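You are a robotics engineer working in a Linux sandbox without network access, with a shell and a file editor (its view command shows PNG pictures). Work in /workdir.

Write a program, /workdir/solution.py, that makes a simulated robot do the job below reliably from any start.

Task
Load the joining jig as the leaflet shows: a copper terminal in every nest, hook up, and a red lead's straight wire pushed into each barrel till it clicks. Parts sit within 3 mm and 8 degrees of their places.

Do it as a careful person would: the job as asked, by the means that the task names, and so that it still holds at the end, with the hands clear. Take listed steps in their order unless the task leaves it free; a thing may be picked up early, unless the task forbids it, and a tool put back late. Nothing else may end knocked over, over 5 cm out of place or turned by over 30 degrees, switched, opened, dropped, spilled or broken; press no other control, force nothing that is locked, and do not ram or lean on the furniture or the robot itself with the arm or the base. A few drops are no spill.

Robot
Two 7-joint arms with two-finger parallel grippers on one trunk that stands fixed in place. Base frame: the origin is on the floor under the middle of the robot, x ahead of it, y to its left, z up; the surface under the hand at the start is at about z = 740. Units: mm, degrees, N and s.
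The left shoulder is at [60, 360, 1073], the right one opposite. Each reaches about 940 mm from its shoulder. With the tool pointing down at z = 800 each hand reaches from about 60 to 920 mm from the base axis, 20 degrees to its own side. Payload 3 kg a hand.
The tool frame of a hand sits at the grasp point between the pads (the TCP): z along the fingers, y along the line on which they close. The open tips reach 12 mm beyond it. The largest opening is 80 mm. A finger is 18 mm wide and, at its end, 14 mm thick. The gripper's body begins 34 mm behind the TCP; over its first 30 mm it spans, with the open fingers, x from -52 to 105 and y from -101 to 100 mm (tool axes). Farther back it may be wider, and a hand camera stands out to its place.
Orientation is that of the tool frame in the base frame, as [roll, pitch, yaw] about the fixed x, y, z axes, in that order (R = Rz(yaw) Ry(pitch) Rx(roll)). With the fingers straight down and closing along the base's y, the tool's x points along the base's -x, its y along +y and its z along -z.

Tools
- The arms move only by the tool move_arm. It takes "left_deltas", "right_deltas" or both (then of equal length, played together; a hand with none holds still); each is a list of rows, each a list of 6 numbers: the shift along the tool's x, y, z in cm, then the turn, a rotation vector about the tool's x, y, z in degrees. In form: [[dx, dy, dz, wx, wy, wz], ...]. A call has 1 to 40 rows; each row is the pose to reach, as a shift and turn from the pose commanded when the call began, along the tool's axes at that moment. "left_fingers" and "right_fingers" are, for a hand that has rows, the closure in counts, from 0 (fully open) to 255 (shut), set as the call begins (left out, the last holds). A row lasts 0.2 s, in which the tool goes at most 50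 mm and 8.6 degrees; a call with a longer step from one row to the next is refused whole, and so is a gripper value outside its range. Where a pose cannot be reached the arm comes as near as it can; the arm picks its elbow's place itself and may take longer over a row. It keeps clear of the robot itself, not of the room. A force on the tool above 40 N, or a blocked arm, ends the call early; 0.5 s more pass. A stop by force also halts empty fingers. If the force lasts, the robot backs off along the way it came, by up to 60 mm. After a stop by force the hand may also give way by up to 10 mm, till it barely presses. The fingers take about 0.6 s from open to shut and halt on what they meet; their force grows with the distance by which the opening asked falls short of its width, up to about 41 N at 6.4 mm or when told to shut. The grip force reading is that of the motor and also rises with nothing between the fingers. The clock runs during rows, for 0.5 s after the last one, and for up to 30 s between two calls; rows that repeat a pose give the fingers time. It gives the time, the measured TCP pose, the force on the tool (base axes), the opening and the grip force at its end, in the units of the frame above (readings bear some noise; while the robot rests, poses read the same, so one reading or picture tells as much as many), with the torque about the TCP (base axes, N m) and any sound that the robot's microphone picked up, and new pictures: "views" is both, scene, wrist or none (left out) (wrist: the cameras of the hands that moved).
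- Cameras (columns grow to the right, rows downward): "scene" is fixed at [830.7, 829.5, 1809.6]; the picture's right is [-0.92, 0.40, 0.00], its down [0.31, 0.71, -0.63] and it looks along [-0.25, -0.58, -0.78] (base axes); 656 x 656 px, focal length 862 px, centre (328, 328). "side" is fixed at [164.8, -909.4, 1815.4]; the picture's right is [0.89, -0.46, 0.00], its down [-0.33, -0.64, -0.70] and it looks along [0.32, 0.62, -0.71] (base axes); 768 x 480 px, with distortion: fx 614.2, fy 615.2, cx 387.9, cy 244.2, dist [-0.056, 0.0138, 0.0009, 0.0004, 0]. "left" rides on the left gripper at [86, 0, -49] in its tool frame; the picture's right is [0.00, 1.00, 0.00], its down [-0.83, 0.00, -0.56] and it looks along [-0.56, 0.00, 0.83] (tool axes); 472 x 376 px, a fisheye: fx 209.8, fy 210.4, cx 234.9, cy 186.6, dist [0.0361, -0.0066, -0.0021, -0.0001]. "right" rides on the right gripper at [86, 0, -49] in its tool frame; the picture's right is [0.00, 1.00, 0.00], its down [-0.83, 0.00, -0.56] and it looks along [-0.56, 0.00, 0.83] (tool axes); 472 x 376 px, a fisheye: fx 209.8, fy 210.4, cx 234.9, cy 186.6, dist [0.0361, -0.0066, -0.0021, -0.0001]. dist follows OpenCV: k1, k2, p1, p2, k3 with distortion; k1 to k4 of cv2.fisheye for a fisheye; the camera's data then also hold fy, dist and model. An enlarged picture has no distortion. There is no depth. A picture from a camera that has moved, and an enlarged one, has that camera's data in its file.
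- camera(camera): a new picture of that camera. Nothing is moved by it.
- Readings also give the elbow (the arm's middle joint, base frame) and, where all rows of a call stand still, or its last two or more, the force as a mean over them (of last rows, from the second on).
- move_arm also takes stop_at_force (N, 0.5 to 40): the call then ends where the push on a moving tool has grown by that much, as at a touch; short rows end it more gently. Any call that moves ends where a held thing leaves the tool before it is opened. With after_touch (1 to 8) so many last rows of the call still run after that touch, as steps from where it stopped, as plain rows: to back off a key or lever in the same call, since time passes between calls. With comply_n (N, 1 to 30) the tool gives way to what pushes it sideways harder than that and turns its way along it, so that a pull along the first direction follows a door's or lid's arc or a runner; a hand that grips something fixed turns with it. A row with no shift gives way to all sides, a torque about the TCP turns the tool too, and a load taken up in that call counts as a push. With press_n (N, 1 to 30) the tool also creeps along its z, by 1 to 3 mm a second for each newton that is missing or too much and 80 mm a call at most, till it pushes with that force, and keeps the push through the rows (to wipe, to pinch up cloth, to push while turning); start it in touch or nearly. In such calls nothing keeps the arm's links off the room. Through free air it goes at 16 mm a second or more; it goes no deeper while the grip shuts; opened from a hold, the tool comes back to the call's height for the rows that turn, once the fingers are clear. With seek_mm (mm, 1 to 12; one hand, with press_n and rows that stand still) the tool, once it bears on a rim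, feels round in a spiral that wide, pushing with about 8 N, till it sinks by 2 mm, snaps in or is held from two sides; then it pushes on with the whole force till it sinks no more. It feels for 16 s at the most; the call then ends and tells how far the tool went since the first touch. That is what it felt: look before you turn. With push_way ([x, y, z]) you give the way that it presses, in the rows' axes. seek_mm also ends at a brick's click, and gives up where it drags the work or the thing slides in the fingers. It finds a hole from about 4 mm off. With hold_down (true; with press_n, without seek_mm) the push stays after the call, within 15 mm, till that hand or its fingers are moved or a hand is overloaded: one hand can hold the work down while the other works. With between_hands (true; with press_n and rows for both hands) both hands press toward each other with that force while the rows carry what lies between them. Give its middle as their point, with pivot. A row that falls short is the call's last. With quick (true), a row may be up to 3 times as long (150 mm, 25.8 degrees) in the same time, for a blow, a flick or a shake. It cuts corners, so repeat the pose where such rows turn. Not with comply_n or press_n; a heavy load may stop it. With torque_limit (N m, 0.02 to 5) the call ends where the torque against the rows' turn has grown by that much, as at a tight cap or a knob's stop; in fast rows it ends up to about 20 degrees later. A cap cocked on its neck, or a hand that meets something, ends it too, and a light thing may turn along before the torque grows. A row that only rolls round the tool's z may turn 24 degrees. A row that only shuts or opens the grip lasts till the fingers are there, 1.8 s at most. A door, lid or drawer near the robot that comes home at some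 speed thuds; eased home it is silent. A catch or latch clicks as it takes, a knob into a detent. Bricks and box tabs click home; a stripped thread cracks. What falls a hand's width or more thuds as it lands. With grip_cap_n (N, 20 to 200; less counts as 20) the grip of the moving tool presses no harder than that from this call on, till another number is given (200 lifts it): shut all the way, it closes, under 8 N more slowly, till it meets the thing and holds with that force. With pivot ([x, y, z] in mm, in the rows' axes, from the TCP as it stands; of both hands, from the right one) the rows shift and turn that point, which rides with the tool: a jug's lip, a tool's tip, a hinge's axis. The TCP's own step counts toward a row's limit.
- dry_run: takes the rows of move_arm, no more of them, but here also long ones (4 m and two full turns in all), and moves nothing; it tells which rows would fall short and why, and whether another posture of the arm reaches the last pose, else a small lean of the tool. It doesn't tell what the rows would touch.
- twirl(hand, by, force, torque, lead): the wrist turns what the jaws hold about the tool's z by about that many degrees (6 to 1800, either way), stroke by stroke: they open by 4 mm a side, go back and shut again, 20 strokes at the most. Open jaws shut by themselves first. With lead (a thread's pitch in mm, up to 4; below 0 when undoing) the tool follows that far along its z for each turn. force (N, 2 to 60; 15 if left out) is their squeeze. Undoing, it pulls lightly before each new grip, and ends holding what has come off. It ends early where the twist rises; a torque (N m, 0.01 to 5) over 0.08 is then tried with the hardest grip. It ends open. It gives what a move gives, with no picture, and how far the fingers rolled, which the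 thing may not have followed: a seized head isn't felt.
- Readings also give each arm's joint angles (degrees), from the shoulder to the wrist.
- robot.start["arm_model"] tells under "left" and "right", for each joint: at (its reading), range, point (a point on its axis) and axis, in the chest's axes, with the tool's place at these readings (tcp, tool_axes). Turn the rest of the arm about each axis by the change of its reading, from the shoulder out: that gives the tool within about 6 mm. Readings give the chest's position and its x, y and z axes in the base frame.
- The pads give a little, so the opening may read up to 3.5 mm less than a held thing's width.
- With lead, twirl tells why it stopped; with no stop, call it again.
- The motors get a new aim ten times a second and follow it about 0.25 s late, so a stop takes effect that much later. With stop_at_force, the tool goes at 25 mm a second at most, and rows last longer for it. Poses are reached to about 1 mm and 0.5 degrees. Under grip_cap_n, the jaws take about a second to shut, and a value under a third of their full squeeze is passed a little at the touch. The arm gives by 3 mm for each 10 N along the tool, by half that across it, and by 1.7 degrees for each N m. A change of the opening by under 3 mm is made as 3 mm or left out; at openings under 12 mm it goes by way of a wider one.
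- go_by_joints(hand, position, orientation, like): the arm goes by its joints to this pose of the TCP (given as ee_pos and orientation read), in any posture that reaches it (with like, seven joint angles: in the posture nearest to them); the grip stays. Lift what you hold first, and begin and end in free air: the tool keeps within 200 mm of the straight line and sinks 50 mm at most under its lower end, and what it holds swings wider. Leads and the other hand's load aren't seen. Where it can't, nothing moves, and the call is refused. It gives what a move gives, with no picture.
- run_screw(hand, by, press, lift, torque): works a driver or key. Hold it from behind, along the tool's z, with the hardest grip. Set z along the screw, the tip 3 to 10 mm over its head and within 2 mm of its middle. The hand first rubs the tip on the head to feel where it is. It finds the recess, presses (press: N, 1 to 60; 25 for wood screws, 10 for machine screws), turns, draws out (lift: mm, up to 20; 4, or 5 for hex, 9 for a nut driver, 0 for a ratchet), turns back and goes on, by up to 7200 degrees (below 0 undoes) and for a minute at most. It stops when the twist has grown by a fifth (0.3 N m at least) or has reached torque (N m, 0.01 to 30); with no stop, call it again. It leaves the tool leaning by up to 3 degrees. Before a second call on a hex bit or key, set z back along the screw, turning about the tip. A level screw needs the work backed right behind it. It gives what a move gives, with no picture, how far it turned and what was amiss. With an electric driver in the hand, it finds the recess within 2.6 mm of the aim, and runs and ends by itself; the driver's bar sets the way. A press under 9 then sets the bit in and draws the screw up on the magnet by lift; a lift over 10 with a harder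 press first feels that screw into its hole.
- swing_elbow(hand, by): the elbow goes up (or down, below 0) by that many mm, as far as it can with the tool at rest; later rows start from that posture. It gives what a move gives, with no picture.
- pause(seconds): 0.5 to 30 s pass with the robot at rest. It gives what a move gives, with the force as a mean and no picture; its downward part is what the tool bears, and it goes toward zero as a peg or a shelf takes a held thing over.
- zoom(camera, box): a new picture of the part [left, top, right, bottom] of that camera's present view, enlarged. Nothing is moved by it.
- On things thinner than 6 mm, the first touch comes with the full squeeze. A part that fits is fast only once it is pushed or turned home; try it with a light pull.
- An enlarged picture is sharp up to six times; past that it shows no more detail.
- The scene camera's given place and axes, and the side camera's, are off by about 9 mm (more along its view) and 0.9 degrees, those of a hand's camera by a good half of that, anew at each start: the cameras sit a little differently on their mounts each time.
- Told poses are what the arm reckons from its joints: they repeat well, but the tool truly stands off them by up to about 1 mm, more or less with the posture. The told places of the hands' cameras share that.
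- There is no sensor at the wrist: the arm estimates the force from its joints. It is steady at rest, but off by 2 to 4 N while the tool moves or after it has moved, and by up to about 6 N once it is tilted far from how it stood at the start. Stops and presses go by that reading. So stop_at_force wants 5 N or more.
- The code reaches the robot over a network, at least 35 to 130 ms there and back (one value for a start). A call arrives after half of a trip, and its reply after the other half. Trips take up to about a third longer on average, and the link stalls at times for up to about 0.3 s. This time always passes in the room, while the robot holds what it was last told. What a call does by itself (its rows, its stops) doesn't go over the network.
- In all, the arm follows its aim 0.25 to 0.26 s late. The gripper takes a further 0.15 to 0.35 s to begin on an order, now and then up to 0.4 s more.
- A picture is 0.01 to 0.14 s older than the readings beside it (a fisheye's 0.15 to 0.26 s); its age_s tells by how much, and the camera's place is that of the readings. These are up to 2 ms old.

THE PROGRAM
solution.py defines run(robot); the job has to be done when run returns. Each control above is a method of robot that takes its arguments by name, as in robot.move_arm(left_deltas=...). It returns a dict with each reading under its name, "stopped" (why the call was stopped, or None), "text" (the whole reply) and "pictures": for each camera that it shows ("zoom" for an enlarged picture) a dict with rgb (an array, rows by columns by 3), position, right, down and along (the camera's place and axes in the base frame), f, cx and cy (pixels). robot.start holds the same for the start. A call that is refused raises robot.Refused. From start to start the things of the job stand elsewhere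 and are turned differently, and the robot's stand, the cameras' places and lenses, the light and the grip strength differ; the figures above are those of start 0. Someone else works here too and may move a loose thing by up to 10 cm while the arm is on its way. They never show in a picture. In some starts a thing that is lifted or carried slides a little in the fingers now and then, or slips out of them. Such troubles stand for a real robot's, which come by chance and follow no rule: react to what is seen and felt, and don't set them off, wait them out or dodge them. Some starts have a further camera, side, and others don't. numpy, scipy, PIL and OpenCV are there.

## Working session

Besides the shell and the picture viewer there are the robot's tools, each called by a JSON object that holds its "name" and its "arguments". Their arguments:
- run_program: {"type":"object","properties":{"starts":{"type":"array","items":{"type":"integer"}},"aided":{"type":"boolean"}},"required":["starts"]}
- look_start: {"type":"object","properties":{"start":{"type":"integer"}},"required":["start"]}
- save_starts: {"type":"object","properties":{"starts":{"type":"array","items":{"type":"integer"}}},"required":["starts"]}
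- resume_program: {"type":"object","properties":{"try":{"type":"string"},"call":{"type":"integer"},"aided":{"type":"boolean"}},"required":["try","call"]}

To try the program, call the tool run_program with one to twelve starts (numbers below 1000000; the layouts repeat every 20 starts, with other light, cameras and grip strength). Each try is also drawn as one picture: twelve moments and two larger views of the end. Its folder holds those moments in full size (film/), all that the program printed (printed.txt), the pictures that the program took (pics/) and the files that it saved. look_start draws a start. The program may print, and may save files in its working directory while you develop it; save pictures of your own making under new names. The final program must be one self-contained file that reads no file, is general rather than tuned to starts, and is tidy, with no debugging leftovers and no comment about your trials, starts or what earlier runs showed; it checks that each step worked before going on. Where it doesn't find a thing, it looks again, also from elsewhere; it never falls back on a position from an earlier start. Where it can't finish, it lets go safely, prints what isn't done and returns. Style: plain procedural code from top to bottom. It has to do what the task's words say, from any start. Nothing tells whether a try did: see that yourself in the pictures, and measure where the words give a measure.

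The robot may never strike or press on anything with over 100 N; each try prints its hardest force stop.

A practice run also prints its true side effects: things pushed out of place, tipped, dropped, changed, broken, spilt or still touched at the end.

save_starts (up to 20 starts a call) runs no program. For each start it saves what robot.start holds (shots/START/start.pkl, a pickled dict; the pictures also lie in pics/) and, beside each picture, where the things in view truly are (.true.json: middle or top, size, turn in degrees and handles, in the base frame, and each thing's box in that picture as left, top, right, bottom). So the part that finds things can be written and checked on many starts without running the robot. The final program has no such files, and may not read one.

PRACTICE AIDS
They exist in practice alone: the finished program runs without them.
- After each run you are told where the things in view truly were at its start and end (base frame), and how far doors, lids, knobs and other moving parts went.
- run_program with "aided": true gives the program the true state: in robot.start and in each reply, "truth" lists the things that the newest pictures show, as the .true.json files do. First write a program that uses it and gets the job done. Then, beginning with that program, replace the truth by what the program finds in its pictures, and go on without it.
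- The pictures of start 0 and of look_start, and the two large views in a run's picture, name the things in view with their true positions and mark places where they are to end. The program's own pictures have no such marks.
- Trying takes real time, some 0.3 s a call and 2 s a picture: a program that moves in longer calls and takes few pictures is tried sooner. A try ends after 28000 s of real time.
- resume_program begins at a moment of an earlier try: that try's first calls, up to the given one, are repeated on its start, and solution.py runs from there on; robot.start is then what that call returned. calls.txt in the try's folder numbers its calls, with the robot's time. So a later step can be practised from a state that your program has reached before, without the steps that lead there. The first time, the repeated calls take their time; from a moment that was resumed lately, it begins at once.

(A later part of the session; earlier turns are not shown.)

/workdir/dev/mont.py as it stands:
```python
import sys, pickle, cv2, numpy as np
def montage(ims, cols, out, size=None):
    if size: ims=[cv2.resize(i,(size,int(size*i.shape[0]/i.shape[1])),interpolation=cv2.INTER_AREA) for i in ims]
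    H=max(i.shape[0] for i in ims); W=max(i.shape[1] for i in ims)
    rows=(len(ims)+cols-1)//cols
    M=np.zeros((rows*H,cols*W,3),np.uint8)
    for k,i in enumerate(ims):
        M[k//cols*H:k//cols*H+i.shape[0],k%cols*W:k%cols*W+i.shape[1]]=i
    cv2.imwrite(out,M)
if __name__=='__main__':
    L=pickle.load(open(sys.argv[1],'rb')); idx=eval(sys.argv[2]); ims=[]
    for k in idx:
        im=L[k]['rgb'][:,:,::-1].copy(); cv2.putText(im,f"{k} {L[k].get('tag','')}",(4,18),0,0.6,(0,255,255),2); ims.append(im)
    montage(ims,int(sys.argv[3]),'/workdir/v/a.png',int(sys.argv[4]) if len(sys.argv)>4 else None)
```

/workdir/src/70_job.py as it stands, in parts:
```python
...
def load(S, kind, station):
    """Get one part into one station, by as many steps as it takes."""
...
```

```bash
cd /workdir && grep -n -B9 'sight_part lead.*roll \(22.4\|-14.7\|28.2\|15.2\|-12.5\|24.9\|30.7\)' runs/011_start0/log.txt | grep -v picture | grep -v PLAN | cut -c1-210 | head -80
```

```text
725-  #492 t=581 r n=4 to [456.2 -61.4 795.4  -0.8   3.    5. ] err [ 0.   0.2 -1.9 -0.1  0.2 -0.2] F [0.2, 2.1, 0.6] w 11.7 41.3  
726-  #493 t=582 r n=2 to [456.2 -61.4 795.4  -0.8   3.    5. ] err [-0.3 -1.   0.1 -0.1  0.2 -0.2] F [1.7, 0.8, 0.5] w 11.7 41.3  
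728-held lead [-0.76 -0.29  0.09 -0.52  1.81  1.09] 0.89
729-  #495 t=583 r n=2 to [456.2 -61.4 767.4  -0.8   3.    5. ] err [ 0.1 -0.3 -0.1  0.2 -0.1 -0.1] F [-0.3, -0.8, 1.1] w 11.7 41.0  
730-  #496 t=584 r n=3 to [456.2 -61.4 757.4  -0.8   3.    5. ] err [-0.2 -0.2  0.2  0.2  0.  -0.1] F [-0.1, 0.0, 2.5] w 11.7 41.1 {'stop_at_force': 7} 
731-  #497 t=585 r n=1 to [456.2 -61.4 757.4  -0.8   3.    5. ] err [-0.2 -0.3  0.2  0.2  0.  -0.1] F [0.0, 0.0, 2.6] w 24.8 0.1 {'right_fingers': 177} 
732-  #498 t=586 r n=4 to [456.2 -61.4 787.4  -0.8   3.    5. ] err [-0.1 -0.9  0.5  0.2 -0.1 -0.1] F [1.0, 0.5, -1.3] w 24.8 0.1  
734:sight_part lead [ 0.45 -2.4   0.09 -0.17 -0.21 22.38] roll 22.4 0.96 0.93
--
741-  #504 t=593 r n=1 to [ 668.5 -276.4  756.4   19.7   -0.     0. ] err [ 0.2 -0.2  0.3 -0.1  0.1 -0.1] F [0.3, 0.6, 2.1] w 11.7 41.5 {'right_fingers': 255} 
742-  #505 t=595 r n=9 to [ 454.2 -139.9  795.4   -0.2    0.3   -5.8] err [-0.2 -0.4  0.1  0.3 -0.1 -0.1] F [0.4, 0.2, 0.6] w 11.7 41.3  
744-held lead [-0.24 -0.9   0.22  0.55  0.35  0.29] 0.85
745-  #507 t=596 r n=2 to [ 454.2 -139.9  767.4   -0.2    0.3   -5.8] err [ 0.3 -0.6  0.3  0.3 -0.1 -0.1] F [0.9, 0.1, 1.1] w 11.7 41.4  
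746-  #508 t=598 r n=3 to [ 454.2 -139.9  757.4   -0.2    0.3   -5.8] err [ 0.1 -0.9  0.   0.3 -0.1 -0.1] F [1.3, 0.8, 2.3] w 11.7 40.9 {'stop_at_force': 7} 
747-  #509 t=599 r n=1 to [ 454.2 -139.9  757.4   -0.2    0.3   -5.8] err [ 0.1 -0.9  0.   0.3 -0.1 -0.1] F [1.3, 0.6, 2.4] w 24.8 0.1 {'right_fingers': 177} 
748-  #510 t=600 r n=4 to [ 454.2 -139.9  787.4   -0.2    0.3   -5.8] err [-0.5 -0.8 -0.4  0.3 -0.1 -0.1] F [0.9, -2.0, -1.4] w 24.8 0.0  
750:sight_part lead [  0.58   1.     0.08  -0.97  -0.15 -14.7 ] roll -14.7 0.94 0.93
--
757-  #516 t=606 r n=1 to [ 595.3 -274.8  756.5  -46.7   -0.     0. ] err [ 0.7 -0.2  0.5  0.   0.2 -0.1] F [0.8, 0.1, 0.3] w 11.7 41.1 {'right_fingers': 255} 
758-  #517 t=609 r n=11 to [455.   17.9 795.9  -0.1   0.2   7. ] err [-0.5  0.2 -0.   0.1 -0.2 -0. ] F [-0.6, -0.9, 1.4] w 11.7 40.9  
760-held lead [-0.49 -0.74 -0.06  1.21 -0.02 -0.41] 0.86
761-  #519 t=610 r n=2 to [455.   17.9 767.9  -0.1   0.2   7. ] err [-0.7 -0.9  0.5  0.1 -0.2 -0.1] F [0.5, -0.4, 0.1] w 11.7 40.5  
762-  #520 t=611 r n=3 to [455.   17.9 757.9  -0.1   0.2   7. ] err [ 0.4 -0.2  0.1  0.1 -0.2 -0. ] F [0.7, 1.2, 2.2] w 11.7 41.2 {'stop_at_force': 7} 
763-  #521 t=612 r n=1 to [455.   17.9 757.9  -0.1   0.2   7. ] err [ 0.5 -0.2  0.1  0.1 -0.2 -0. ] F [0.7, 1.4, 2.3] w 24.8 0.0 {'right_fingers': 177} 
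764-  #522 t=614 r n=4 to [455.   17.9 787.9  -0.1   0.2   7. ] err [-0.3 -0.6 -0.2  0.1 -0.2 -0. ] F [0.6, 0.4, -0.6] w 24.8 0.0  
766:sight_part lead [ 0.78 -3.68  0.1  -1.47 -0.34 28.23] roll 28.2 0.92 0.92
--
792-  #543 t=640 r n=1 to [375.  -61.9 756.9  -0.3  -0.    0. ] err [-0.   0.5  0.2 -0.  -0.1  0. ] F [-0.6, -0.8, 1.2] w 11.7 41.2 {'right_fingers': 255} 
793-  #544 t=641 r n=4 to [374.2 -61.8 795.9  -0.1   0.3   7. ] err [-0.1 -0.4  0.2 -0.1  0.   0.1] F [0.3, 1.0, 2.8] w 11.7 40.7  
795-held lead [-1.73 -0.6  -0.17  0.47 -0.17  1.53] 0.83
796-  #546 t=642 r n=2 to [374.2 -61.8 767.9  -0.1   0.3   7. ] err [-0.4 -0.2 -0.7 -0.  -0.1  0.1] F [0.2, 0.6, 1.4] w 11.7 40.9  
797-  #547 t=644 r n=3 to [374.2 -61.8 757.9  -0.1   0.3   7. ] err [-0.3 -0.3 -0.3 -0.  -0.1  0. ] F [0.7, -1.7, 1.4] w 11.7 40.9 {'stop_at_force': 7} 
798-  #548 t=645 r n=1 to [374.2 -61.8 757.9  -0.1   0.3   7. ] err [-0.3 -0.3 -0.4 -0.  -0.1  0. ] F [0.6, -1.7, 1.5] w 24.8 0.0 {'right_fingers': 177} 
799-  #549 t=646 r n=4 to [374.2 -61.8 787.9  -0.1   0.3   7. ] err [-0.1 -0.4  0.2 -0.1 -0.1  0. ] F [1.5, 0.3, -1.1] w 24.8 0.0  
801:sight_part lead [ 1.65 -1.23  0.09 -0.17 -0.19 15.23] roll 15.2 0.96 0.94
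--
808-  #555 t=651 r n=1 to [ 455.  -140.8  758.4   -0.1   -0.    -7. ] err [-0.6  0.2  0.1  0.2 -0.  -0.1] F [0.3, -0.2, 2.9] w 11.7 41.2 {'right_fingers': 255} 
809-  #556 t=653 r n=6 to [ 453.4 -142.3  796.7   -0.1    0.2    7. ] err [-0.4  0.1 -0.3 -0.   0.   0.1] F [0.5, 0.0, -0.8] w 11.7 41.3  
811-held lead [-1.27 -0.96 -0.28 -0.13 -1.42 -0.69] 0.84
812-  #558 t=654 r n=2 to [ 453.4 -142.3  769.4   -0.1    0.2    7. ] err [-0.4  0.2  0.2  0.1 -0.   0.1] F [1.0, 0.4, 0.1] w 11.7 40.9  
813-  #559 t=655 r n=3 to [ 453.4 -142.3  759.4   -0.1    0.2    7. ] err [-0.  -0.   0.  -0.  -0.1  0.1] F [-0.3, 0.4, 2.4] w 11.7 41.2 {'stop_at_force': 7} 
814-  #560 t=656 r n=1 to [ 453.4 -142.3  759.4   -0.1    0.2    7. ] err [-0.  -0.   0.  -0.  -0.1  0.1] F [-0.3, 0.5, 2.5] w 24.8 0.2 {'right_fingers': 177} 
815-  #561 t=658 r n=4 to [ 453.4 -142.3  789.4   -0.1    0.2    7. ] err [-0.5  0.1 -0.1 -0.  -0.1  0.1] F [-1.1, -0.4, -1.4] w 24.8 0.1  
817:sight_part lead [  0.91   3.56   0.09  -0.17  -0.2  -12.45] roll -12.5 0.97 0.95
--
1052-  #730 t=834 r n=4 to [ 545.  -141.8  813.6   -0.1    0.4    5.5] err [-0.2 -0.1  0.3  0.   0.   0. ] F [-1.2, 1.1, -0.5] w 11.7 40.9  
1053-  #731 t=835 r n=4 to [ 455.2 -141.2  795.8   -1.3   -0.     5. ] err [ 0.1 -0.2  0.3  0.1  0.2 -0.4] F [2.7, 1.1, -0.9] w 11.7 40.9  
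1055-held lead [ 0.49 -0.16  0.06 -0.58 -0.53  0.91] 0.86
1056-  #733 t=836 r n=2 to [ 455.2 -141.2  768.    -1.3   -0.     5. ] err [ 0.3 -0.7  0.9  0.1  0.1 -0.4] F [-0.2, 0.2, 1.1] w 11.7 41.3  
1057-  #734 t=838 r n=3 to [ 455.2 -141.2  758.    -1.3   -0.     5. ] err [ 0.  -0.5  0.1  0.1  0.1 -0.4] F [0.2, 0.1, 0.2] w 11.7 41.3 {'stop_at_force': 7} 
1058-  #735 t=838 r n=1 to [ 455.2 -141.2  758.    -1.3   -0.     5. ] err [ 0.  -0.5  0.1  0.1  0.1 -0.4] F [0.1, 0.1, 0.5] w 24.8 0.1 {'right_fingers': 177} 
1059-  #736 t=840 r n=4 to [ 455.2 -141.2  788.    -1.3   -0.     5. ] err [-0.4 -0.4  0.6  0.1  0.1 -0.4] F [-0.8, 0.7, -0.6] w 24.8 0.1  
1061:sight_part lead [ 0.62 -2.21  0.08 -0.36 -0.17 24.89] roll 24.9 0.92 0.92
--
1166-  #814 t=939 r n=1 to [ 454.3 -179.   758.5    3.5   -0.    -7. ] err [ 0.4 -0.5 -0.   0.   0.1 -0.2] F [-1.3, 1.6, 0.6] w 11.7 40.8 {'right_fingers': 255} 
1167-  #815 t=940 r n=6 to [ 454.3 -182.3  796.6   -0.1    0.2    7. ] err [-0.1 -0.6  0.2  0.1  0.3 -0.2] F [0.4, 0.2, -0.2] w 11.7 41.1  
1169-held lead [-1.32 -0.96 -0.12  0.   -0.94 -0.23] 0.92
1170-  #817 t=942 r n=2 to [ 454.3 -182.3  769.    -0.1    0.2    7. ] err [ 0.1 -0.4  0.4  0.2  0.3 -0.3] F [0.8, 1.0, 1.0] w 11.7 40.6  
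1171-  #818 t=943 r n=3 to [ 454.3 -182.3  759.    -0.1    0.2    7. ] err [ 0.3 -0.1  0.7  0.1  0.3 -0.3] F [-0.5, 0.1, 0.4] w 11.7 40.8 {'stop_at_force': 7} 
1172-  #819 t=944 r n=1 to [ 454.3 -182.3  759.    -0.1    0.2    7. ] err [ 0.3 -0.1  0.6  0.1  0.3 -0.3] F [-0.4, 0.0, 0.5] w 24.8 0.1 {'right_fingers': 177} 
1173-  #820 t=945 r n=4 to [ 454.3 -182.3  789.    -0.1    0.2    7. ] err [ 0.1 -0.7  0.4  0.2  0.1 -0.2] F [0.0, -0.9, -0.2] w 24.8 0.1  
1175:sight_part lead [ 0.34 -2.75  0.1   0.47 -0.25 30.66] roll 30.7 0.97 0.93
```

```bash
cd /workdir && ls runs/011_start0 | head; python3 - <<'E'
import json,glob
f=sorted(glob.glob('shots/0/pics/*scene*.true.json'))[0]
d=json.load(open(f))
print(type(d)); 
for t in (d if isinstance(d,list) else d['things'])[:30]: print(t)
E
ls dev; cat runs/011_start0/printed.txt | tail -5; head -5 runs/011_start0/calls.txt
```

```text
calls.txt
film
film.png
log.txt
pics
pics.pkl
printed.txt
solution.py
<class 'dict'>
{'name': 'large copper terminal', 'centre': [430.0, 199.0, 747.0], 'size': [12.0, 14.0, 41.0], 'yaw': -109.0, 'tilt': 90, 'foot_top_z': [740.0, 754.0], 'box': [400, 379, 428, 391]}
{'name': 'large copper terminal', 'centre': [498.0, 250.0, 747.0], 'size': [12.0, 14.0, 41.0], 'yaw': -108.0, 'tilt': 90, 'foot_top_z': [740.0, 754.0], 'box': [374, 420, 403, 433]}
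{'name': 'large copper terminal', 'centre': [534.0, 368.0, 747.0], 'size': [12.0, 14.0, 41.0], 'yaw': -46.0, 'tilt': 90, 'foot_top_z': [740.0, 754.0], 'box': [393, 487, 411, 515]}
{'name': 'large copper terminal', 'centre': [572.0, 225.0, 747.0], 'size': [12.0, 14.0, 41.0], 'yaw': -101.0, 'tilt': 90, 'foot_top_z': [740.0, 754.0], 'box': [321, 425, 350, 437]}
{'name': 'large copper terminal', 'centre': [539.0, 304.0, 747.0], 'size': [12.0, 14.0, 41.0], 'yaw': -111.0, 'tilt': 90, 'foot_top_z': [740.0, 754.0], 'box': [364, 459, 394, 471]}
{'name': 'large copper terminal', 'centre': [649.0, 262.0, 747.0], 'size': [12.0, 14.0, 41.0], 'yaw': -61.0, 'tilt': 90, 'foot_top_z': [740.0, 754.0], 'box': [284, 457, 308, 482]}
{'name': 'large copper terminal', 'centre': [787.0, 226.0, 747.0], 'size': [12.0, 14.0, 41.0], 'yaw': -117.0, 'tilt': 90, 'foot_top_z': [740.0, 754.0], 'box': [181, 475, 211, 488]}
{'name': 'large copper terminal', 'centre': [780.0, 310.0, 747.0], 'size': [12.0, 14.0, 41.0], 'yaw': -59.0, 'tilt': 90, 'foot_top_z': [740.0, 754.0], 'box': [206, 517, 232, 545]}
{'name': 'large copper terminal', 'centre': [686.0, 324.0, 747.0], 'size': [12.0, 14.0, 41.0], 'yaw': -113.0, 'tilt': 90, 'foot_top_z': [740.0, 754.0], 'box': [273, 508, 303, 520]}
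{'name': 'thick red lead', 'centre': [520.0, -284.0, 746.0], 'size': [17.0, 13.0, 61.0], 'yaw': -94.0, 'tilt': 90, 'foot_top_z': [740.0, 753.0], 'box': [234, 196, 266, 209]}
{'name': 'thick red lead', 'centre': [517.0, -334.0, 746.0], 'size': [17.0, 13.0, 61.0], 'yaw': -107.0, 'tilt': 90, 'foot_top_z': [740.0, 753.0], 'box': [227, 181, 259, 190]}
{'name': 'thick red lead', 'centre': [499.0, -412.0, 746.0], 'size': [17.0, 13.0, 61.0], 'yaw': -88.0, 'tilt': 90, 'foot_top_z': [740.0, 753.0], 'box': [223, 151, 252, 164]}
{'name': 'thick red lead', 'centre': [693.0, -213.0, 746.0], 'size': [17.0, 13.0, 61.0], 'yaw': -96.0, 'tilt': 90, 'foot_top_z': [740.0, 753.0], 'box': [153, 249, 187, 262]}
{'name': 'thick red lead', 'centre': [597.0, -277.0, 746.0], 'size': [17.0, 13.0, 61.0], 'yaw': -137.0, 'tilt': 90, 'foot_top_z': [740.0, 753.0], 'box': [196, 212, 229, 224]}
{'name': 'thick red lead', 'centre': [599.0, -420.0, 746.0], 'size': [17.0, 13.0, 61.0], 'yaw': -127.0, 'tilt': 90, 'foot_top_z': [740.0, 753.0], 'box': [171, 166, 204, 175]}
{'name': 'thick red lead', 'centre': [672.0, -276.0, 746.0], 'size': [17.0, 13.0, 61.0], 'yaw': -70.0, 'tilt': 90, 'foot_top_z': [740.0, 753.0], 'box': [158, 218, 185, 239]}
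base.py
build.py
cal0.py
e1.py
e2.py
e3.py
e4.py
fitjig.py
fitpart.py
geo.py
lay.py
mont.py
off.py
rect.py
t1.py
t2.py
x1.py
x2.py
x3.py
x4.py
TROUBLE terminal 8 the left arm did not reach its goal
Stopped: the left arm did not reach its goal.
Not done: no terminal seated in stations [1, 3, 4, 5, 6, 8, 9].
Not done: no lead seated in stations [3, 9].
real time 4410 cpu 165 calls 5043 pictures 1714 clock 6533.4
1 2.5 s move_arm
2 4.6 s move_arm
3 4.7 s zoom
4 7.4 s move_arm
5 7.4 s zoom
```

```bash
cd /workdir && grep -m3 'stopped in row' runs/011_start0/log.txt | cut -c150-700; n=$(grep -n -m1 'did not reach' runs/011_start0/log.txt | cut -d: -f1); echo $n; sed -n "$((n-14)),$((n+6))p" runs/011_start0/log.txt | cut -c1-620; n=$(grep -n -m1 'no clear spot' runs/011_start0/log.txt | cut -d: -f1); echo $n; sed -n "$((n-16)),$((n+3))p" runs/011_start0/log.txt | cut -c1-260
```

```text
pped in row 3 (right hand): the force on the tool changed by as much as was asked; the commanded pose now lies on the row's line, as far along as the tool got stopped in row 3 (right hand): the force on the tool changed by as much as was asked; the commanded pose now lies on the row's line, as far along as the tool got
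topped in row 3 (right hand): the force on the tool changed by as much as was asked; the commanded pose now lies on the row's line, as far along as the tool got stopped in row 3 (right hand): the force on the tool changed by as much as was asked; the commanded pose now lies on the row's line, as far along as the tool got
topped in row 3 (right hand): the force on the tool changed by as much as was asked; the commanded pose now lies on the row's line, as far along as the tool got stopped in row 3 (right hand): the force on the tool changed by as much as was asked; the commanded pose now lies on the row's line, as far along as the tool got
1453
  #997 t=1179 r n=4 to [ 470.5 -520.1  964.8    0.     0.     0. ] err [ 0.8 -0.2  0.8  0.   0.2 -0.2] F [-1.0, 1.6, -0.8] w 80.0 0.0 {'right_fingers': 0} 
  #998 picture 279
  #999 t=1181 r n=7 to [ 700.5 -520.1  964.8    0.     0.     0. ] err [ 0.8 -0.2  0.7  0.   0.2 -0.2] F [-0.3, 0.9, -0.3] w 80.0 0.1 {'right_fingers': 0} 
  #1000 picture 280
  #1001 t=1184 r n=9 to [ 380.  -480.  1000.5    0.     0.     0. ] err [ 0.4  0.1  1.2 -0.1 -0.  -0.2] F [0.7, 1.3, -1.6] w 80.0 0.0  
  #1002 t=1185 l n=4 to [470.3 519.9 965.    0.    0.    0. ] err [ 0.2  0.   0.5  0.1  0.1 -0.1] F [0.7, 0.4, -1.1] w 80.0 0.2 {'left_fingers': 0} 
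  #1003 picture 281
  #1004 t=1187 l n=7 to [700.3 519.9 965.    0.    0.    0. ] err [ 0.4 -0.6 -1.1  0.1  0.1 -0.1] F [-0.5, 0.1, -1.1] w 80.0 0.1 {'left_fingers': 0} 
  #1005 picture 282
  #1006 t=1190 l n=12 to [536.2  55.4 965.  -50.    0.    0. ] err [ 0.3 -0.2  0.4  0.1 -0.1  0. ] F [1.0, -0.4, -0.5] w 80.0 0.1 {'left_fingers': 0} 
  #1007 picture 283
  #1008 t=1192 l n=10 to [ 389.7 -268.8  855.3  -55.     0.     0. ] err [-91.4 157.   56.2   2.8  -0.1  -0.1] F [0.0, -0.4, -0.7] w 80.0 0.1 {'left_fingers': 0}  left hand out of reach, approached as far as the arm can: row 5 (row 5: joint 1 at its end (1 is at the shoulder); short by 24.0 mm and 1.0 degrees)
  #1009 t=1193 l n=6 to [ 389.7 -268.8  855.3  -55.     0.     0. ] err [-91.5 156.7  56.5   2.8  -0.1  -0.1] F [0.1, 0.1, -0.5] w 80.0 0.1   left hand out of reach, approached as far as the arm can: row 1 (row 1: joint 1 at its end (1 is at the shoulder); short by 38.0 mm and 1.0 degrees)
  #1010 t=1194 l n=6 to [ 389.7 -268.8  855.3  -55.     0.     0. ] err [-90.9 157.   55.4   3.3  -0.1  -0.1] F [1.0, -0.8, -0.6] w 80.0 0.2   left hand out of reach, approached as far as the arm can: row 1 (row 1: joint 1 at its end (1 is at the shoulder); short by 38.0 mm and 1.0 degrees)
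TROUBLE terminal 2 the left arm did not reach its goal
  #1011 t=1196 l n=9 to [463.5  58.9 804.6   0.9  -0.    0. ] err [ 0.4  0.4  0.1  0.1 -0.  -0.2] F [0.4, -0.7, -0.1] w 80.0 0.1  
  #1012 picture 284
held terminal [-0.36 -0.32 -0.06 -0.09  0.09  1.4 ] 0.09
  #1013 t=1197 l n=2 to [463.5  58.9 776.6   0.9  -0.    0. ] err [ 0.5 -0.4  0.  -0.  -0.  -0.1] F [0.3, -0.5, -0.7] w 80.0 0.1  
  #1014 t=1198 l n=3 to [463.5  58.9 766.6   0.9  -0.    0. ] err [ 0.5 -0.4  0.2 -0.  -0.  -0.2] F [0.2, 0.3, 0.4] w 80.0 0.0 {'stop_at_force': 7} 
  #1015 t=1200 l n=1 to [463.5  58.9 766.6   0.9  -0.    0. ] err [ 0.5 -0.4  0.3 -0.  -0.  -0.2] F [0.0, 0.2, 0.5] w 24.0 0.1 {'left_fingers': 177} 
1367
sight_part terminal [-3.73 -0.95  1.78  0.89 -3.65  0.44] roll 0.7 0.87 0.87
  #939 t=1100 l n=2 to [610.3 -20.7 788.5   1.2  -0.    0. ] err [ 0.1  0.1  0.3 -0.  -0.3 -0.1] F [-0.6, -0.3, -0.1] w 24.3 0.0  
  #940 t=1102 l n=4 to [610.3 -20.7 771.5   1.2  -0.    0. ] err [ 0.8  0.3  0.5 -0.  -0.3 -0.1] F [1.5, -0.8, 0.4] w 24.3 0.0 {'stop_at_force': 9} 
  #941 t=1103 l n=1 to [610.3 -20.7 771.5   1.2  -0.    0. ] err [ 0.8  0.3  0.5 -0.  -0.3 -0.1] F [1.2, -0.4, -0.1] w 11.1 41.2 {'left_fingers': 255} 
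  #942 t=1105 l n=7 to [465.2  59.1 797.4  -0.1  -0.2  -0.2] err [-1.  -0.1 -0.5  0.3 -0.3  0. ] F [-0.2, 0.4, -0.2] w 11.1 40.7  
  #943 picture 256
held terminal [-0.01  0.23 -0.26 -1.24 -4.76  0.04] 0.68
  #944 t=1106 l n=3 to [465.1 138.9 800.2   1.1  -0.2  -0.2] err [-0.6  0.  -0.6  0.  -0.2 -0.3] F [0.9, 0.3, -1.0] w 11.1 40.6  
  #945 picture 257
held terminal [-1.15  0.06 -0.32 -0.15 -2.82 -0.2 ] 0.65
  #946 t=1108 l n=5 to [465.7 -21.1 802.    1.2  -0.2  -0.2] err [ 0.1 -0.1 -0.6 -0.  -0.4  0. ] F [1.0, -0.7, 0.4] w 10.9 41.2  
  #947 picture 258
held terminal [ 0.18 -0.02 -0.17  0.04 -1.18 -0.39] 0.59
  #948 t=1110 l n=7 to [466.  218.9 802.8   1.1  -0.2  -0.2] err [-0.4  0.6 -0.4  0.2 -0.4  0. ] F [1.0, -0.8, -0.3] w 10.9 40.9  
  #949 picture 259
held terminal [ 0.64 -0.07 -0.07 -0.01 -1.69 -0.26] 0.73
TROUBLE terminal 0 no clear spot was found for a terminal
  #950 t=1112 l n=4 to [465.5 219.5 832.4   1.3  -0.6  -0.2] err [-0.  -0.6 -0.6 -0.1  0.  -0. ] F [0.3, -0.3, -1.3] w 10.9 41.1  
  #951 t=1113 l n=4 to [385.  259.1 804.1   1.1  -1.    0. ] err [-0.1 -0.2  0.3  0.2  0.4 -0.2] F [0.6, -0.4, 0.0] w 10.9 41.0  
  #952 picture 260
```

```bash
cd /workdir && grep -o 'stopped in row.*' runs/011_start0/log.txt | sed 's/-\?[0-9.]\+/N/g' | sort | uniq -c | sort -rn | cut -c1-700 | head; grep -v 'stopped in row' runs/011_start0/log.txt | grep '^  #' | grep -v picture | sed 's/.*w [0-9.]* [0-9.-]* //' | sed 's/{[^}]*}//' | sed 's/-\?[0-9.]\+/N/g' | sort | uniq -c | sort -rn | cut -c1-500 | head
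```

```text
     12 stopped in row N (right hand): the force on the tool changed by as much as was asked; the commanded pose now lies on the row's line, as far along as the tool got stopped in row N (right hand): the force on the tool changed by as much as was asked; the commanded pose now lies on the row's line, as far along as the tool got
   3017  
    291   left hand out of reach, approached as far as the arm can: row N (row N: joint N at its end (N is at the shoulder); short by N mm and N degrees)
      9   heard: snap
```

```bash
cd /workdir && python3 - <<'E'
import pickle
for s in (0,1,7):
    st=pickle.load(open(f'shots/{s}/start.pkl','rb'))
    m=st['arm_model']
    if s==0:
        for h in m: 
            print(h); 
            for k,v in m[h].items(): print('  ',k,v)
    print(s, m['left']['range'], st['chest position'], st['chest axes'])
E
cat dev/t2.py; cat dev/lay.py | head -40
```

```text
left
   at [5.77, -15.35, 6.33, 141.88, 2.08, 53.41, 10.63]
   range [[-164.0, 164.0], [-99.0, 99.0], [-164.0, 164.0], [6.0, 174.0], [-164.0, 164.0], [-33.0, 179.0], [-209.0, 119.0]]
   point [[60.0, 360.0, 0.0], [60.0, 360.0, 0.0], [-23.2, 368.4, 304.7], [54.5, 351.4, 326.4], [405.3, 282.5, 163.7], [405.3, 282.5, 163.7], [491.8, 266.3, 56.7]]
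   axis [[0.0, 0.0, -1.0], [0.1005, 0.9949, 0.0], [0.2634, -0.0266, -0.9643], [0.2056, 0.9782, 0.0292], [-0.7891, 0.1481, 0.5962], [0.1845, 0.9828, 0.0], [0.0, 0.0, 1.0]]
   slides [False, False, False, False, False, False, False]
   tcp [491.8, 266.3, -43.3]
   tool_axes [[-1.0, 0.0, 0.0], [0.0, 1.0, 0.0], [0.0, 0.0, -1.0]]
right
   at [8.26, -1.35, 6.31, 124.84, 0.19, 56.51, 14.49]
   range [[-164.0, 164.0], [-99.0, 99.0], [-164.0, 164.0], [6.0, 174.0], [-164.0, 164.0], [-33.0, 179.0], [-209.0, 119.0]]
   point [[60.0, -360.0, 0.0], [60.0, -360.0, 0.0], [52.7, -361.1, 315.9], [132.5, -340.3, 317.8], [486.6, -248.6, 174.7], [486.6, -248.6, 174.7], [571.7, -226.6, 67.7]]
   axis [[0.0, 0.0, 1.0], [-0.1437, 0.9896, 0.0], [-0.0232, -0.0034, 0.9997], [-0.2517, 0.9678, -0.0026], [0.8074, 0.2085, -0.5519], [-0.2499, 0.9683, 0.0002], [-0.0002, 0.0001, -1.0]]
   slides [False, False, False, False, False, False, False]
   tcp [571.7, -226.6, -32.3]
   tool_axes [[-1.0, 0.0004, 0.0002], [0.0004, 1.0, 0.0001], [-0.0002, 0.0001, -1.0]]
0 [[-164.0, 164.0], [-99.0, 99.0], [-164.0, 164.0], [6.0, 174.0], [-164.0, 164.0], [-33.0, 179.0], [-209.0, 119.0]] [0.0, 0.0, 1073.0] [[1.0, 0.0004, 0.0], [-0.0004, 1.0, 0.0], [0.0, 0.0, 1.0]]
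1 [[-164.0, 164.0], [-99.0, 99.0], [-164.0, 164.0], [6.0, 174.0], [-164.0, 164.0], [-33.0, 179.0], [-209.0, 119.0]] [0.1, -0.1, 1073.1] [[1.0, 0.0004, 0.0], [-0.0004, 1.0, 0.0], [0.0, 0.0, 1.0]]
7 [[-164.0, 164.0], [-99.0, 99.0], [-164.0, 164.0], [6.0, 174.0], [-164.0, 164.0], [-33.0, 179.0], [-209.0, 119.0]] [-0.1, 0.0, 1072.9] [[1.0, 0.0004, 0.0], [-0.0004, 1.0, 0.0], [0.0, 0.0, 1.0]]
def run(robot):
    S = begin(robot)
    park(S, 'right')
    for hand in HANDS:
        calibrate(S, hand)
    survey(S, False)
    dev_log(S.lost, len(S.loose), numbers(S.easel).round(0), loud=True)
    _pickle.dump([(p.kind.name, p.pose) for p in S.loose], open('parts.pkl', 'wb'))
    look_wide(S, S.working)
import json,pickle,glob,numpy as np,cv2,sys
sys.path.insert(0,'dev')
from mont import montage
def project(p,X):
    Y=(X-p['position'])@np.array([p['right'],p['down'],p['along']]).T
    if p.get('model')=='fisheye':
        r=np.hypot(Y[...,0],Y[...,1]); t=np.arctan2(r,Y[...,2]); k=p['dist']; d=t*(1+k[0]*t**2+k[1]*t**4+k[2]*t**6+k[3]*t**8)/np.maximum(r,1e-9); d[t>1.1]=1e3
    else: d=1/Y[...,2]
    return (p['cx']+p['f']*Y[...,0]*d-.5).astype('f4'),(p['cy']+p.get('fy',p['f'])*Y[...,1]*d-.5).astype('f4')
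ims=[]
for i in range(20):
    s=pickle.load(open(f'shots/{i}/start.pkl','rb'))
    X,Y=np.meshgrid(np.arange(1200,300,-3.),np.arange(600,-600,-3.),indexing='ij'); G=np.stack([X,Y,X*0+745],-1)
    T={}
    for c in ('left','right','scene'):
        p=s['pictures'][c]; T[c]=cv2.remap(p['rgb'][:,:,::-1],*project(p,G),cv2.INTER_LINEAR)
    im=T['scene'].copy()
    th={}
    for f in glob.glob(f'shots/{i}/pics/*.true.json'):
        for t in json.load(open(f))['things']: th[(t['name'],tuple(t['centre']))]=t
    out=[]
    for t in th.values():
        c=np.array(t['centre']); sh=np.array([60,360 if 'term' in t['name'] else -360]); a=np.radians(t['yaw']+90)
        g=c[:2]+(13 if 'term' in t['name'] else 0)*np.array([np.cos(a),np.sin(a)]); d=g-sh
        if np.linalg.norm(d)>775: out.append((t['name'][:5],t['centre'][:2],int(np.linalg.norm(d)),int(t['yaw']+90-np.degrees(np.arctan2(d[1],d[0])))))
    print(i,out)
    for sy in (360,-360): cv2.circle(im,(int((600-sy)/3),int((1200-60)/3)),int(785/3),(0,255,255),1)
    cv2.putText(im,str(i),(4,18),0,0.6,(0,255,255),2); ims.append(im)
montage(ims,5,'v/a.png')
```

```bash
cd /workdir && python3 - <<'E'
import re
L=open('runs/011_start0/log.txt').read().split('\n')[:1250]
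last=None
for i,l in enumerate(L):
    if l.startswith('sight_part lead'): 
        if i and last and i-last[0]<8: print(last[1], ' => ', l[16:]); last=None
        else: pre=l.split('roll')[1].split()[0]
    if l.startswith('recognise lead') and last and i-last[0]<14: print(last[1],' => ',l); last=None
    if "'stop_at_force': 7" in l:
        m=re.search(r'to \[(.*?)\] err \[(.*?)\] F \[(.*?)\]',l)
        last=(i,f"{i} pre {pre:>6} to [{m[1]}] ez {m[2].split()[2]} Fz {m[3].split()[2]} {'STOP' if 'stopped' in l else '    '}")
E
```

```text
151 pre    0.5 to [454.5 119.8 757.3  -1.9   2.    0. ] ez 0. Fz 0.6 STOP  =>  [ 0.38  0.02  0.09 -0.86 -0.18 -2.57] roll -2.6 0.87 0.94
175 pre   -0.9 to [374.9 139.5 758.3  -1.5   1.    2. ] ez 0.2 Fz 1.6 STOP  =>  [ 0.48  0.69  0.09 -1.08 -0.21 -4.07] roll -4.1 0.96 0.95
200 pre   -1.4 to [454.9  39.4 756.9  -1.4   1.    1. ] ez 0. Fz 0.6 STOP  =>  [ 0.27  0.27  0.08 -1.02 -0.18 -3.66] roll -3.7 0.9 0.94
538 pre   -1.3 to [374.4  59.6 757.1  -1.2   2.    1. ] ez 0.1 Fz 0.8       =>  [ 0.94 -0.33  0.07 -0.76 -0.13  0.65] roll 0.7 0.96 0.93
562 pre   -3.9 to [455.   39.  757.6  -1.1   1.    3. ] ez 0.1 Fz 0.4 STOP  =>  [ 1.35 -0.42  0.08 -0.47 -0.15  0.13] roll 0.1 0.95 0.94
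610 pre    0.8 to [455.2 -40.1 757.5  -1.8   2.   -1. ] ez -0. Fz 0.0 STOP  =>  [ 0.19  0.15  0.1  -0.39 -0.22 -2.3 ] roll -2.3 0.96 0.94
634 pre   -3.2 to [374.9  19.2 757.3  -1.2   1.    3. ] ez 0.4 Fz 0.8 STOP  =>  [ 0.92 -0.24  0.07 -0.91 -0.11  0.28] roll 0.3 0.94 0.93
658 pre   -2.4 to [455.  -40.9 757.2  -1.6   2.    3. ] ez 0.3 Fz 0.8 STOP  =>  [ 1.71  1.34  0.08 -0.63 -0.15 -4.49] roll -4.5 0.94 0.93
729 pre   -4.9 to [456.2 -61.4 757.4  -0.8   3.    5. ] ez 0.2 Fz 2.5       =>  [ 0.45 -2.4   0.09 -0.17 -0.21 22.38] roll 22.4 0.96 0.93
745 pre   -1.2 to [ 454.2 -139.9  757.4   -0.2    0.3   -5.8] ez 0. Fz 2.3       =>  [  0.58   1.     0.08  -0.97  -0.15 -14.7 ] roll -14.7 0.94 0.93
761 pre   -0.5 to [455.   17.9 757.9  -0.1   0.2   7. ] ez 0.1 Fz 2.2       =>  [ 0.78 -3.68  0.1  -1.47 -0.34 28.23] roll 28.2 0.92 0.92
777 pre   -1.6 to [375.2 -60.1 758.7  -0.1   0.1  -3. ] ez -0.1 Fz 2.1 STOP  =>  recognise lead [375.3 -61.2 747.4  -1.2  -0.3  -7. ] 0.9 0.74
796 pre  -10.3 to [374.2 -61.8 757.9  -0.1   0.3   7. ] ez -0.3 Fz 1.4       =>  [ 1.65 -1.23  0.09 -0.17 -0.19 15.23] roll 15.2 0.96 0.94
812 pre  -15.2 to [ 453.4 -142.3  759.4   -0.1    0.2    7. ] ez 0. Fz 2.4       =>  [  0.91   3.56   0.09  -0.17  -0.2  -12.45] roll -12.5 0.97 0.95
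828 pre   16.4 to [373.6 -59.3 758.6  -0.2   0.2  -7. ] ez -0.4 Fz 0.9       =>  [ 0.42 -1.23  0.07 -0.82 -0.09  3.5 ] roll 3.5 0.91 0.93
868 pre  -14.4 to [ 454.  -141.9  759.    -0.1    0.2    5.5] ez -0.1 Fz 1.6       =>  [ 0.24 -1.55  0.08  0.33 -0.2  15.28] roll 15.3 0.9 0.92
884 pre   29.2 to [377.9 -96.3 757.5  89.6  28.2   0. ] ez -0.1 Fz 0.9       =>  [-0.44  1.43  0.08 -0.5   0.03 -2.28] roll -2.3 0.91 0.96
908 pre   -1.5 to [ 374.8 -100.5  756.9   -1.4    2.     2. ] ez 0.3 Fz 0.3 STOP  =>  [ 0.91  0.65  0.08 -1.08 -0.16 -5.74] roll -5.7 0.96 0.93
924 pre   -6.6 to [ 374.6 -101.7  757.4   -0.1    0.2    5.7] ez 0.4 Fz 2.0       =>  [ 1.01  0.79  0.08 -0.73 -0.17 -2.07] roll -2.1 0.96 0.94
948 pre   -1.6 to [ 374.7 -100.4  757.5   -2.     1.     2. ] ez 0.3 Fz 2.5 STOP  =>  [ 0.48  0.55  0.09 -1.11 -0.19 -3.95] roll -3.9 0.96 0.94
986 pre   16.6 to [ 454.2 -139.5  758.5   -0.2    0.2   -7. ] ez 0. Fz 1.4       =>  [ 1.13 -0.51  0.06 -0.76 -0.07 -0.46] roll -0.5 0.88 0.92
1010 pre   -2.2 to [ 454.7 -140.8  756.9   -1.4    1.     2. ] ez 0.1 Fz 1.7 STOP  =>  [ 0.69 -0.1   0.09 -1.07 -0.22 -3.18] roll -3.2 0.96 0.94
1035 pre   -4.5 to [ 454.3 -140.9  757.4   -2.1    2.     4. ] ez 0.1 Fz 0.4 STOP  =>  [ 1.12  0.52  0.08 -1.55 -0.16 -4.55] roll -4.6 0.95 0.93
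1056 pre   -5.4 to [ 455.2 -141.2  758.    -1.3   -0.     5. ] ez 0.1 Fz 0.2       =>  [ 0.62 -2.21  0.08 -0.36 -0.17 24.89] roll 24.9 0.92 0.92
1072 pre   21.7 to [ 457.6 -217.5  757.2   89.7   22.4    0. ] ez 0.4 Fz 1.2       =>  recognise lead [ 453.4 -216.2  747.7    2.2   -0.1  -41.5] 0.92 0.87
1094 pre  -44.4 to [458.  -67.9 757.6 -90.2  31.5   0. ] ez 0.8 Fz -0.2       =>  [-0.42 -0.92  0.06  1.24 -0.01 -9.3 ] roll -9.3 0.99 0.97
1110 pre   -7.3 to [ 454.8 -222.2  758.1   -0.1    0.     7. ] ez 1.2 Fz 0.8       =>  [ 0.13  1.12  0.08 -1.3  -0.15 -2.64] roll -2.6 0.93 0.94
1150 pre   22.2 to [ 457.7 -177.2  757.4   89.8   24.9    0. ] ez 0.4 Fz 0.3       =>  [-0.66  3.65  0.04  1.63  0.02 -0.14] roll -0.1 0.83 0.96
1170 pre  -16.6 to [ 454.3 -182.3  759.    -0.1    0.2    7. ] ez 0.7 Fz 0.4       =>  [ 0.34 -2.75  0.1   0.47 -0.25 30.66] roll 30.7 0.97 0.93
1186 pre   22.1 to [ 457.7 -175.8  757.6   89.8   30.7    0. ] ez 0.3 Fz -0.3       =>  [-0.06  0.62  0.07  0.28  0.01 11.2 ] roll 11.2 0.91 0.97
1202 pre   -0.9 to [ 453.6 -180.   759.3   -0.2   -0.    -4.2] ez 0.8 Fz 1.0       =>  recognise lead [ 453.4 -188.1  747.6   -0.5   -0.2   37.2] 0.97 0.92
1221 pre   33.1 to [ 457.7 -195.4  757.7   89.7   37.2    0. ] ez 0.1 Fz -0.1       =>  [-0.25  0.44  0.1   0.11  0.03 -1.25] roll -1.2 1.0 0.97
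```

```bash
cd /workdir && python3 dev/off.py 11_0 "[8,9,10,11,12,3]" 3 520 1 && sed -n 36,70p runs/011_start0/log.txt | grep '^  #' | cut -c1-170; ls runs
```

```text
  #22 t=35 r n=12 to [ 450.  -30. 1100.    0.  -12.    0.] err [-0.4  0.1 -0.3  0.2  0.2  0. ] F [0.8, -0.6, 0.0] w 80.0 0.0 {'right_fingers': 0} 
  #23 picture 7
  #24 t=38 r n=8 to [ 555.9 -172.   875.3    0.     0.     0. ] err [-0.1 -0.5 -0.   0.1 -0.1  0.1] F [1.7, -1.2, 0.8] w 80.0 0.1  
  #25 picture 8
  #26 t=41 r n=12 to [ 579.2 -178.1  840.5   75.     0.     0. ] err [-0.1 -0.5  0.3  0.2 -0.   0.1] F [-1.2, 0.1, 1.1] w 80.0 0.0  
  #27 picture 9
  #28 t=46 r n=21 to [ 575.9 -162.6  839.1  -60.     0.     0. ] err [ 0.3 -0.5  0.2  0.2 -0.1  0.2] F [0.9, 0.7, 1.0] w 80.0 0.0  
  #29 picture 10
  #30 t=49 r n=11 to [ 514.4 -141.2  847.2    0.   -20.     0. ] err [-0.5 -0.3  0.1  0.  -0.  -0.1] F [1.6, 1.3, 1.2] w 80.0 0.0  
  #31 picture 11
  #32 t=51 r n=4 to [ 589.  -171.2  813.4    0.     0.     0. ] err [-0.5 -0.2  0.2  0.2 -0.  -0. ] F [-1.3, 0.0, 0.9] w 80.0 0.1  
  #33 picture 12
  #34 t=52 r n=3 to [ 545.8 -208.1  786.9   -0.1   -0.     0. ] err [-0.7 -0.2  0.6 -0.2 -0.  -0.1] F [1.0, 1.0, -1.3] w 0.0 30.6 {'right_fingers': 252} 
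  #35 t=54 r n=4 to [ 545.8 -208.1  769.9   -0.1   -0.     0. ] err [-0.3  0.   0.4 -0.2 -0.  -0.2] F [0.5, 1.8, 1.0] w 0.0 30.8 {'stop_at_force': 10} 
  #36 t=54 r n=2 to [ 545.8 -208.1  767.9   -0.1   -0.     0. ] err [-0.4 -0.1  0.2 -0.2 -0.  -0.2] F [0.7, 0.0, 1.6] w 0.0 31.2  
  #37 t=55 r n=2 to [ 545.8 -208.1  765.9   -0.1   -0.     0. ] err [-0.4  0.1  0.2 -0.2 -0.  -0.2] F [1.6, -0.8, 0.4] w 0.0 30.3  
  #38 t=56 r n=2 to [ 545.8 -208.1  763.9   -0.1   -0.     0. ] err [-0.5  0.3  0.2 -0.2 -0.  -0.2] F [0.8, -0.6, 0.2] w 0.0 30.6  
  #39 t=57 r n=2 to [ 545.8 -208.1  761.9   -0.1   -0.     0. ] err [-0.5 -0.1  0.3 -0.2 -0.  -0.2] F [0.5, -0.1, 2.8] w 0.0 30.7  
  #40 t=58 r n=2 to [ 545.8 -208.1  759.9   -0.1   -0.     0. ] err [-0.5 -0.1  2.3 -0.2 -0.  -0.1] F [-0.8, -0.7, 7.0] w 0.0 31.4  
  #41 t=59 r n=2 to [ 545.8 -208.1  786.9   -0.1   -0.     0. ] err [-0.7  0.3 -0.4 -0.2 -0.  -0.2] F [1.8, -0.5, 1.6] w 0.0 31.4  
  #42 t=61 r n=6 to [ 470.5 -290.1  964.8    0.     0.     0. ] err [-0.4 -0.1 -0.4 -0.2  0.1 -0.1] F [0.2, 1.4, 0.4] w 80.0 0.1 {'right_fingers': 0} 
  #43 picture 13
002_start0
003_start18
004_start0
005_start0
006_start0
007_start0
008_start0
009_start0
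010_start1
010_start17
011_start0
```

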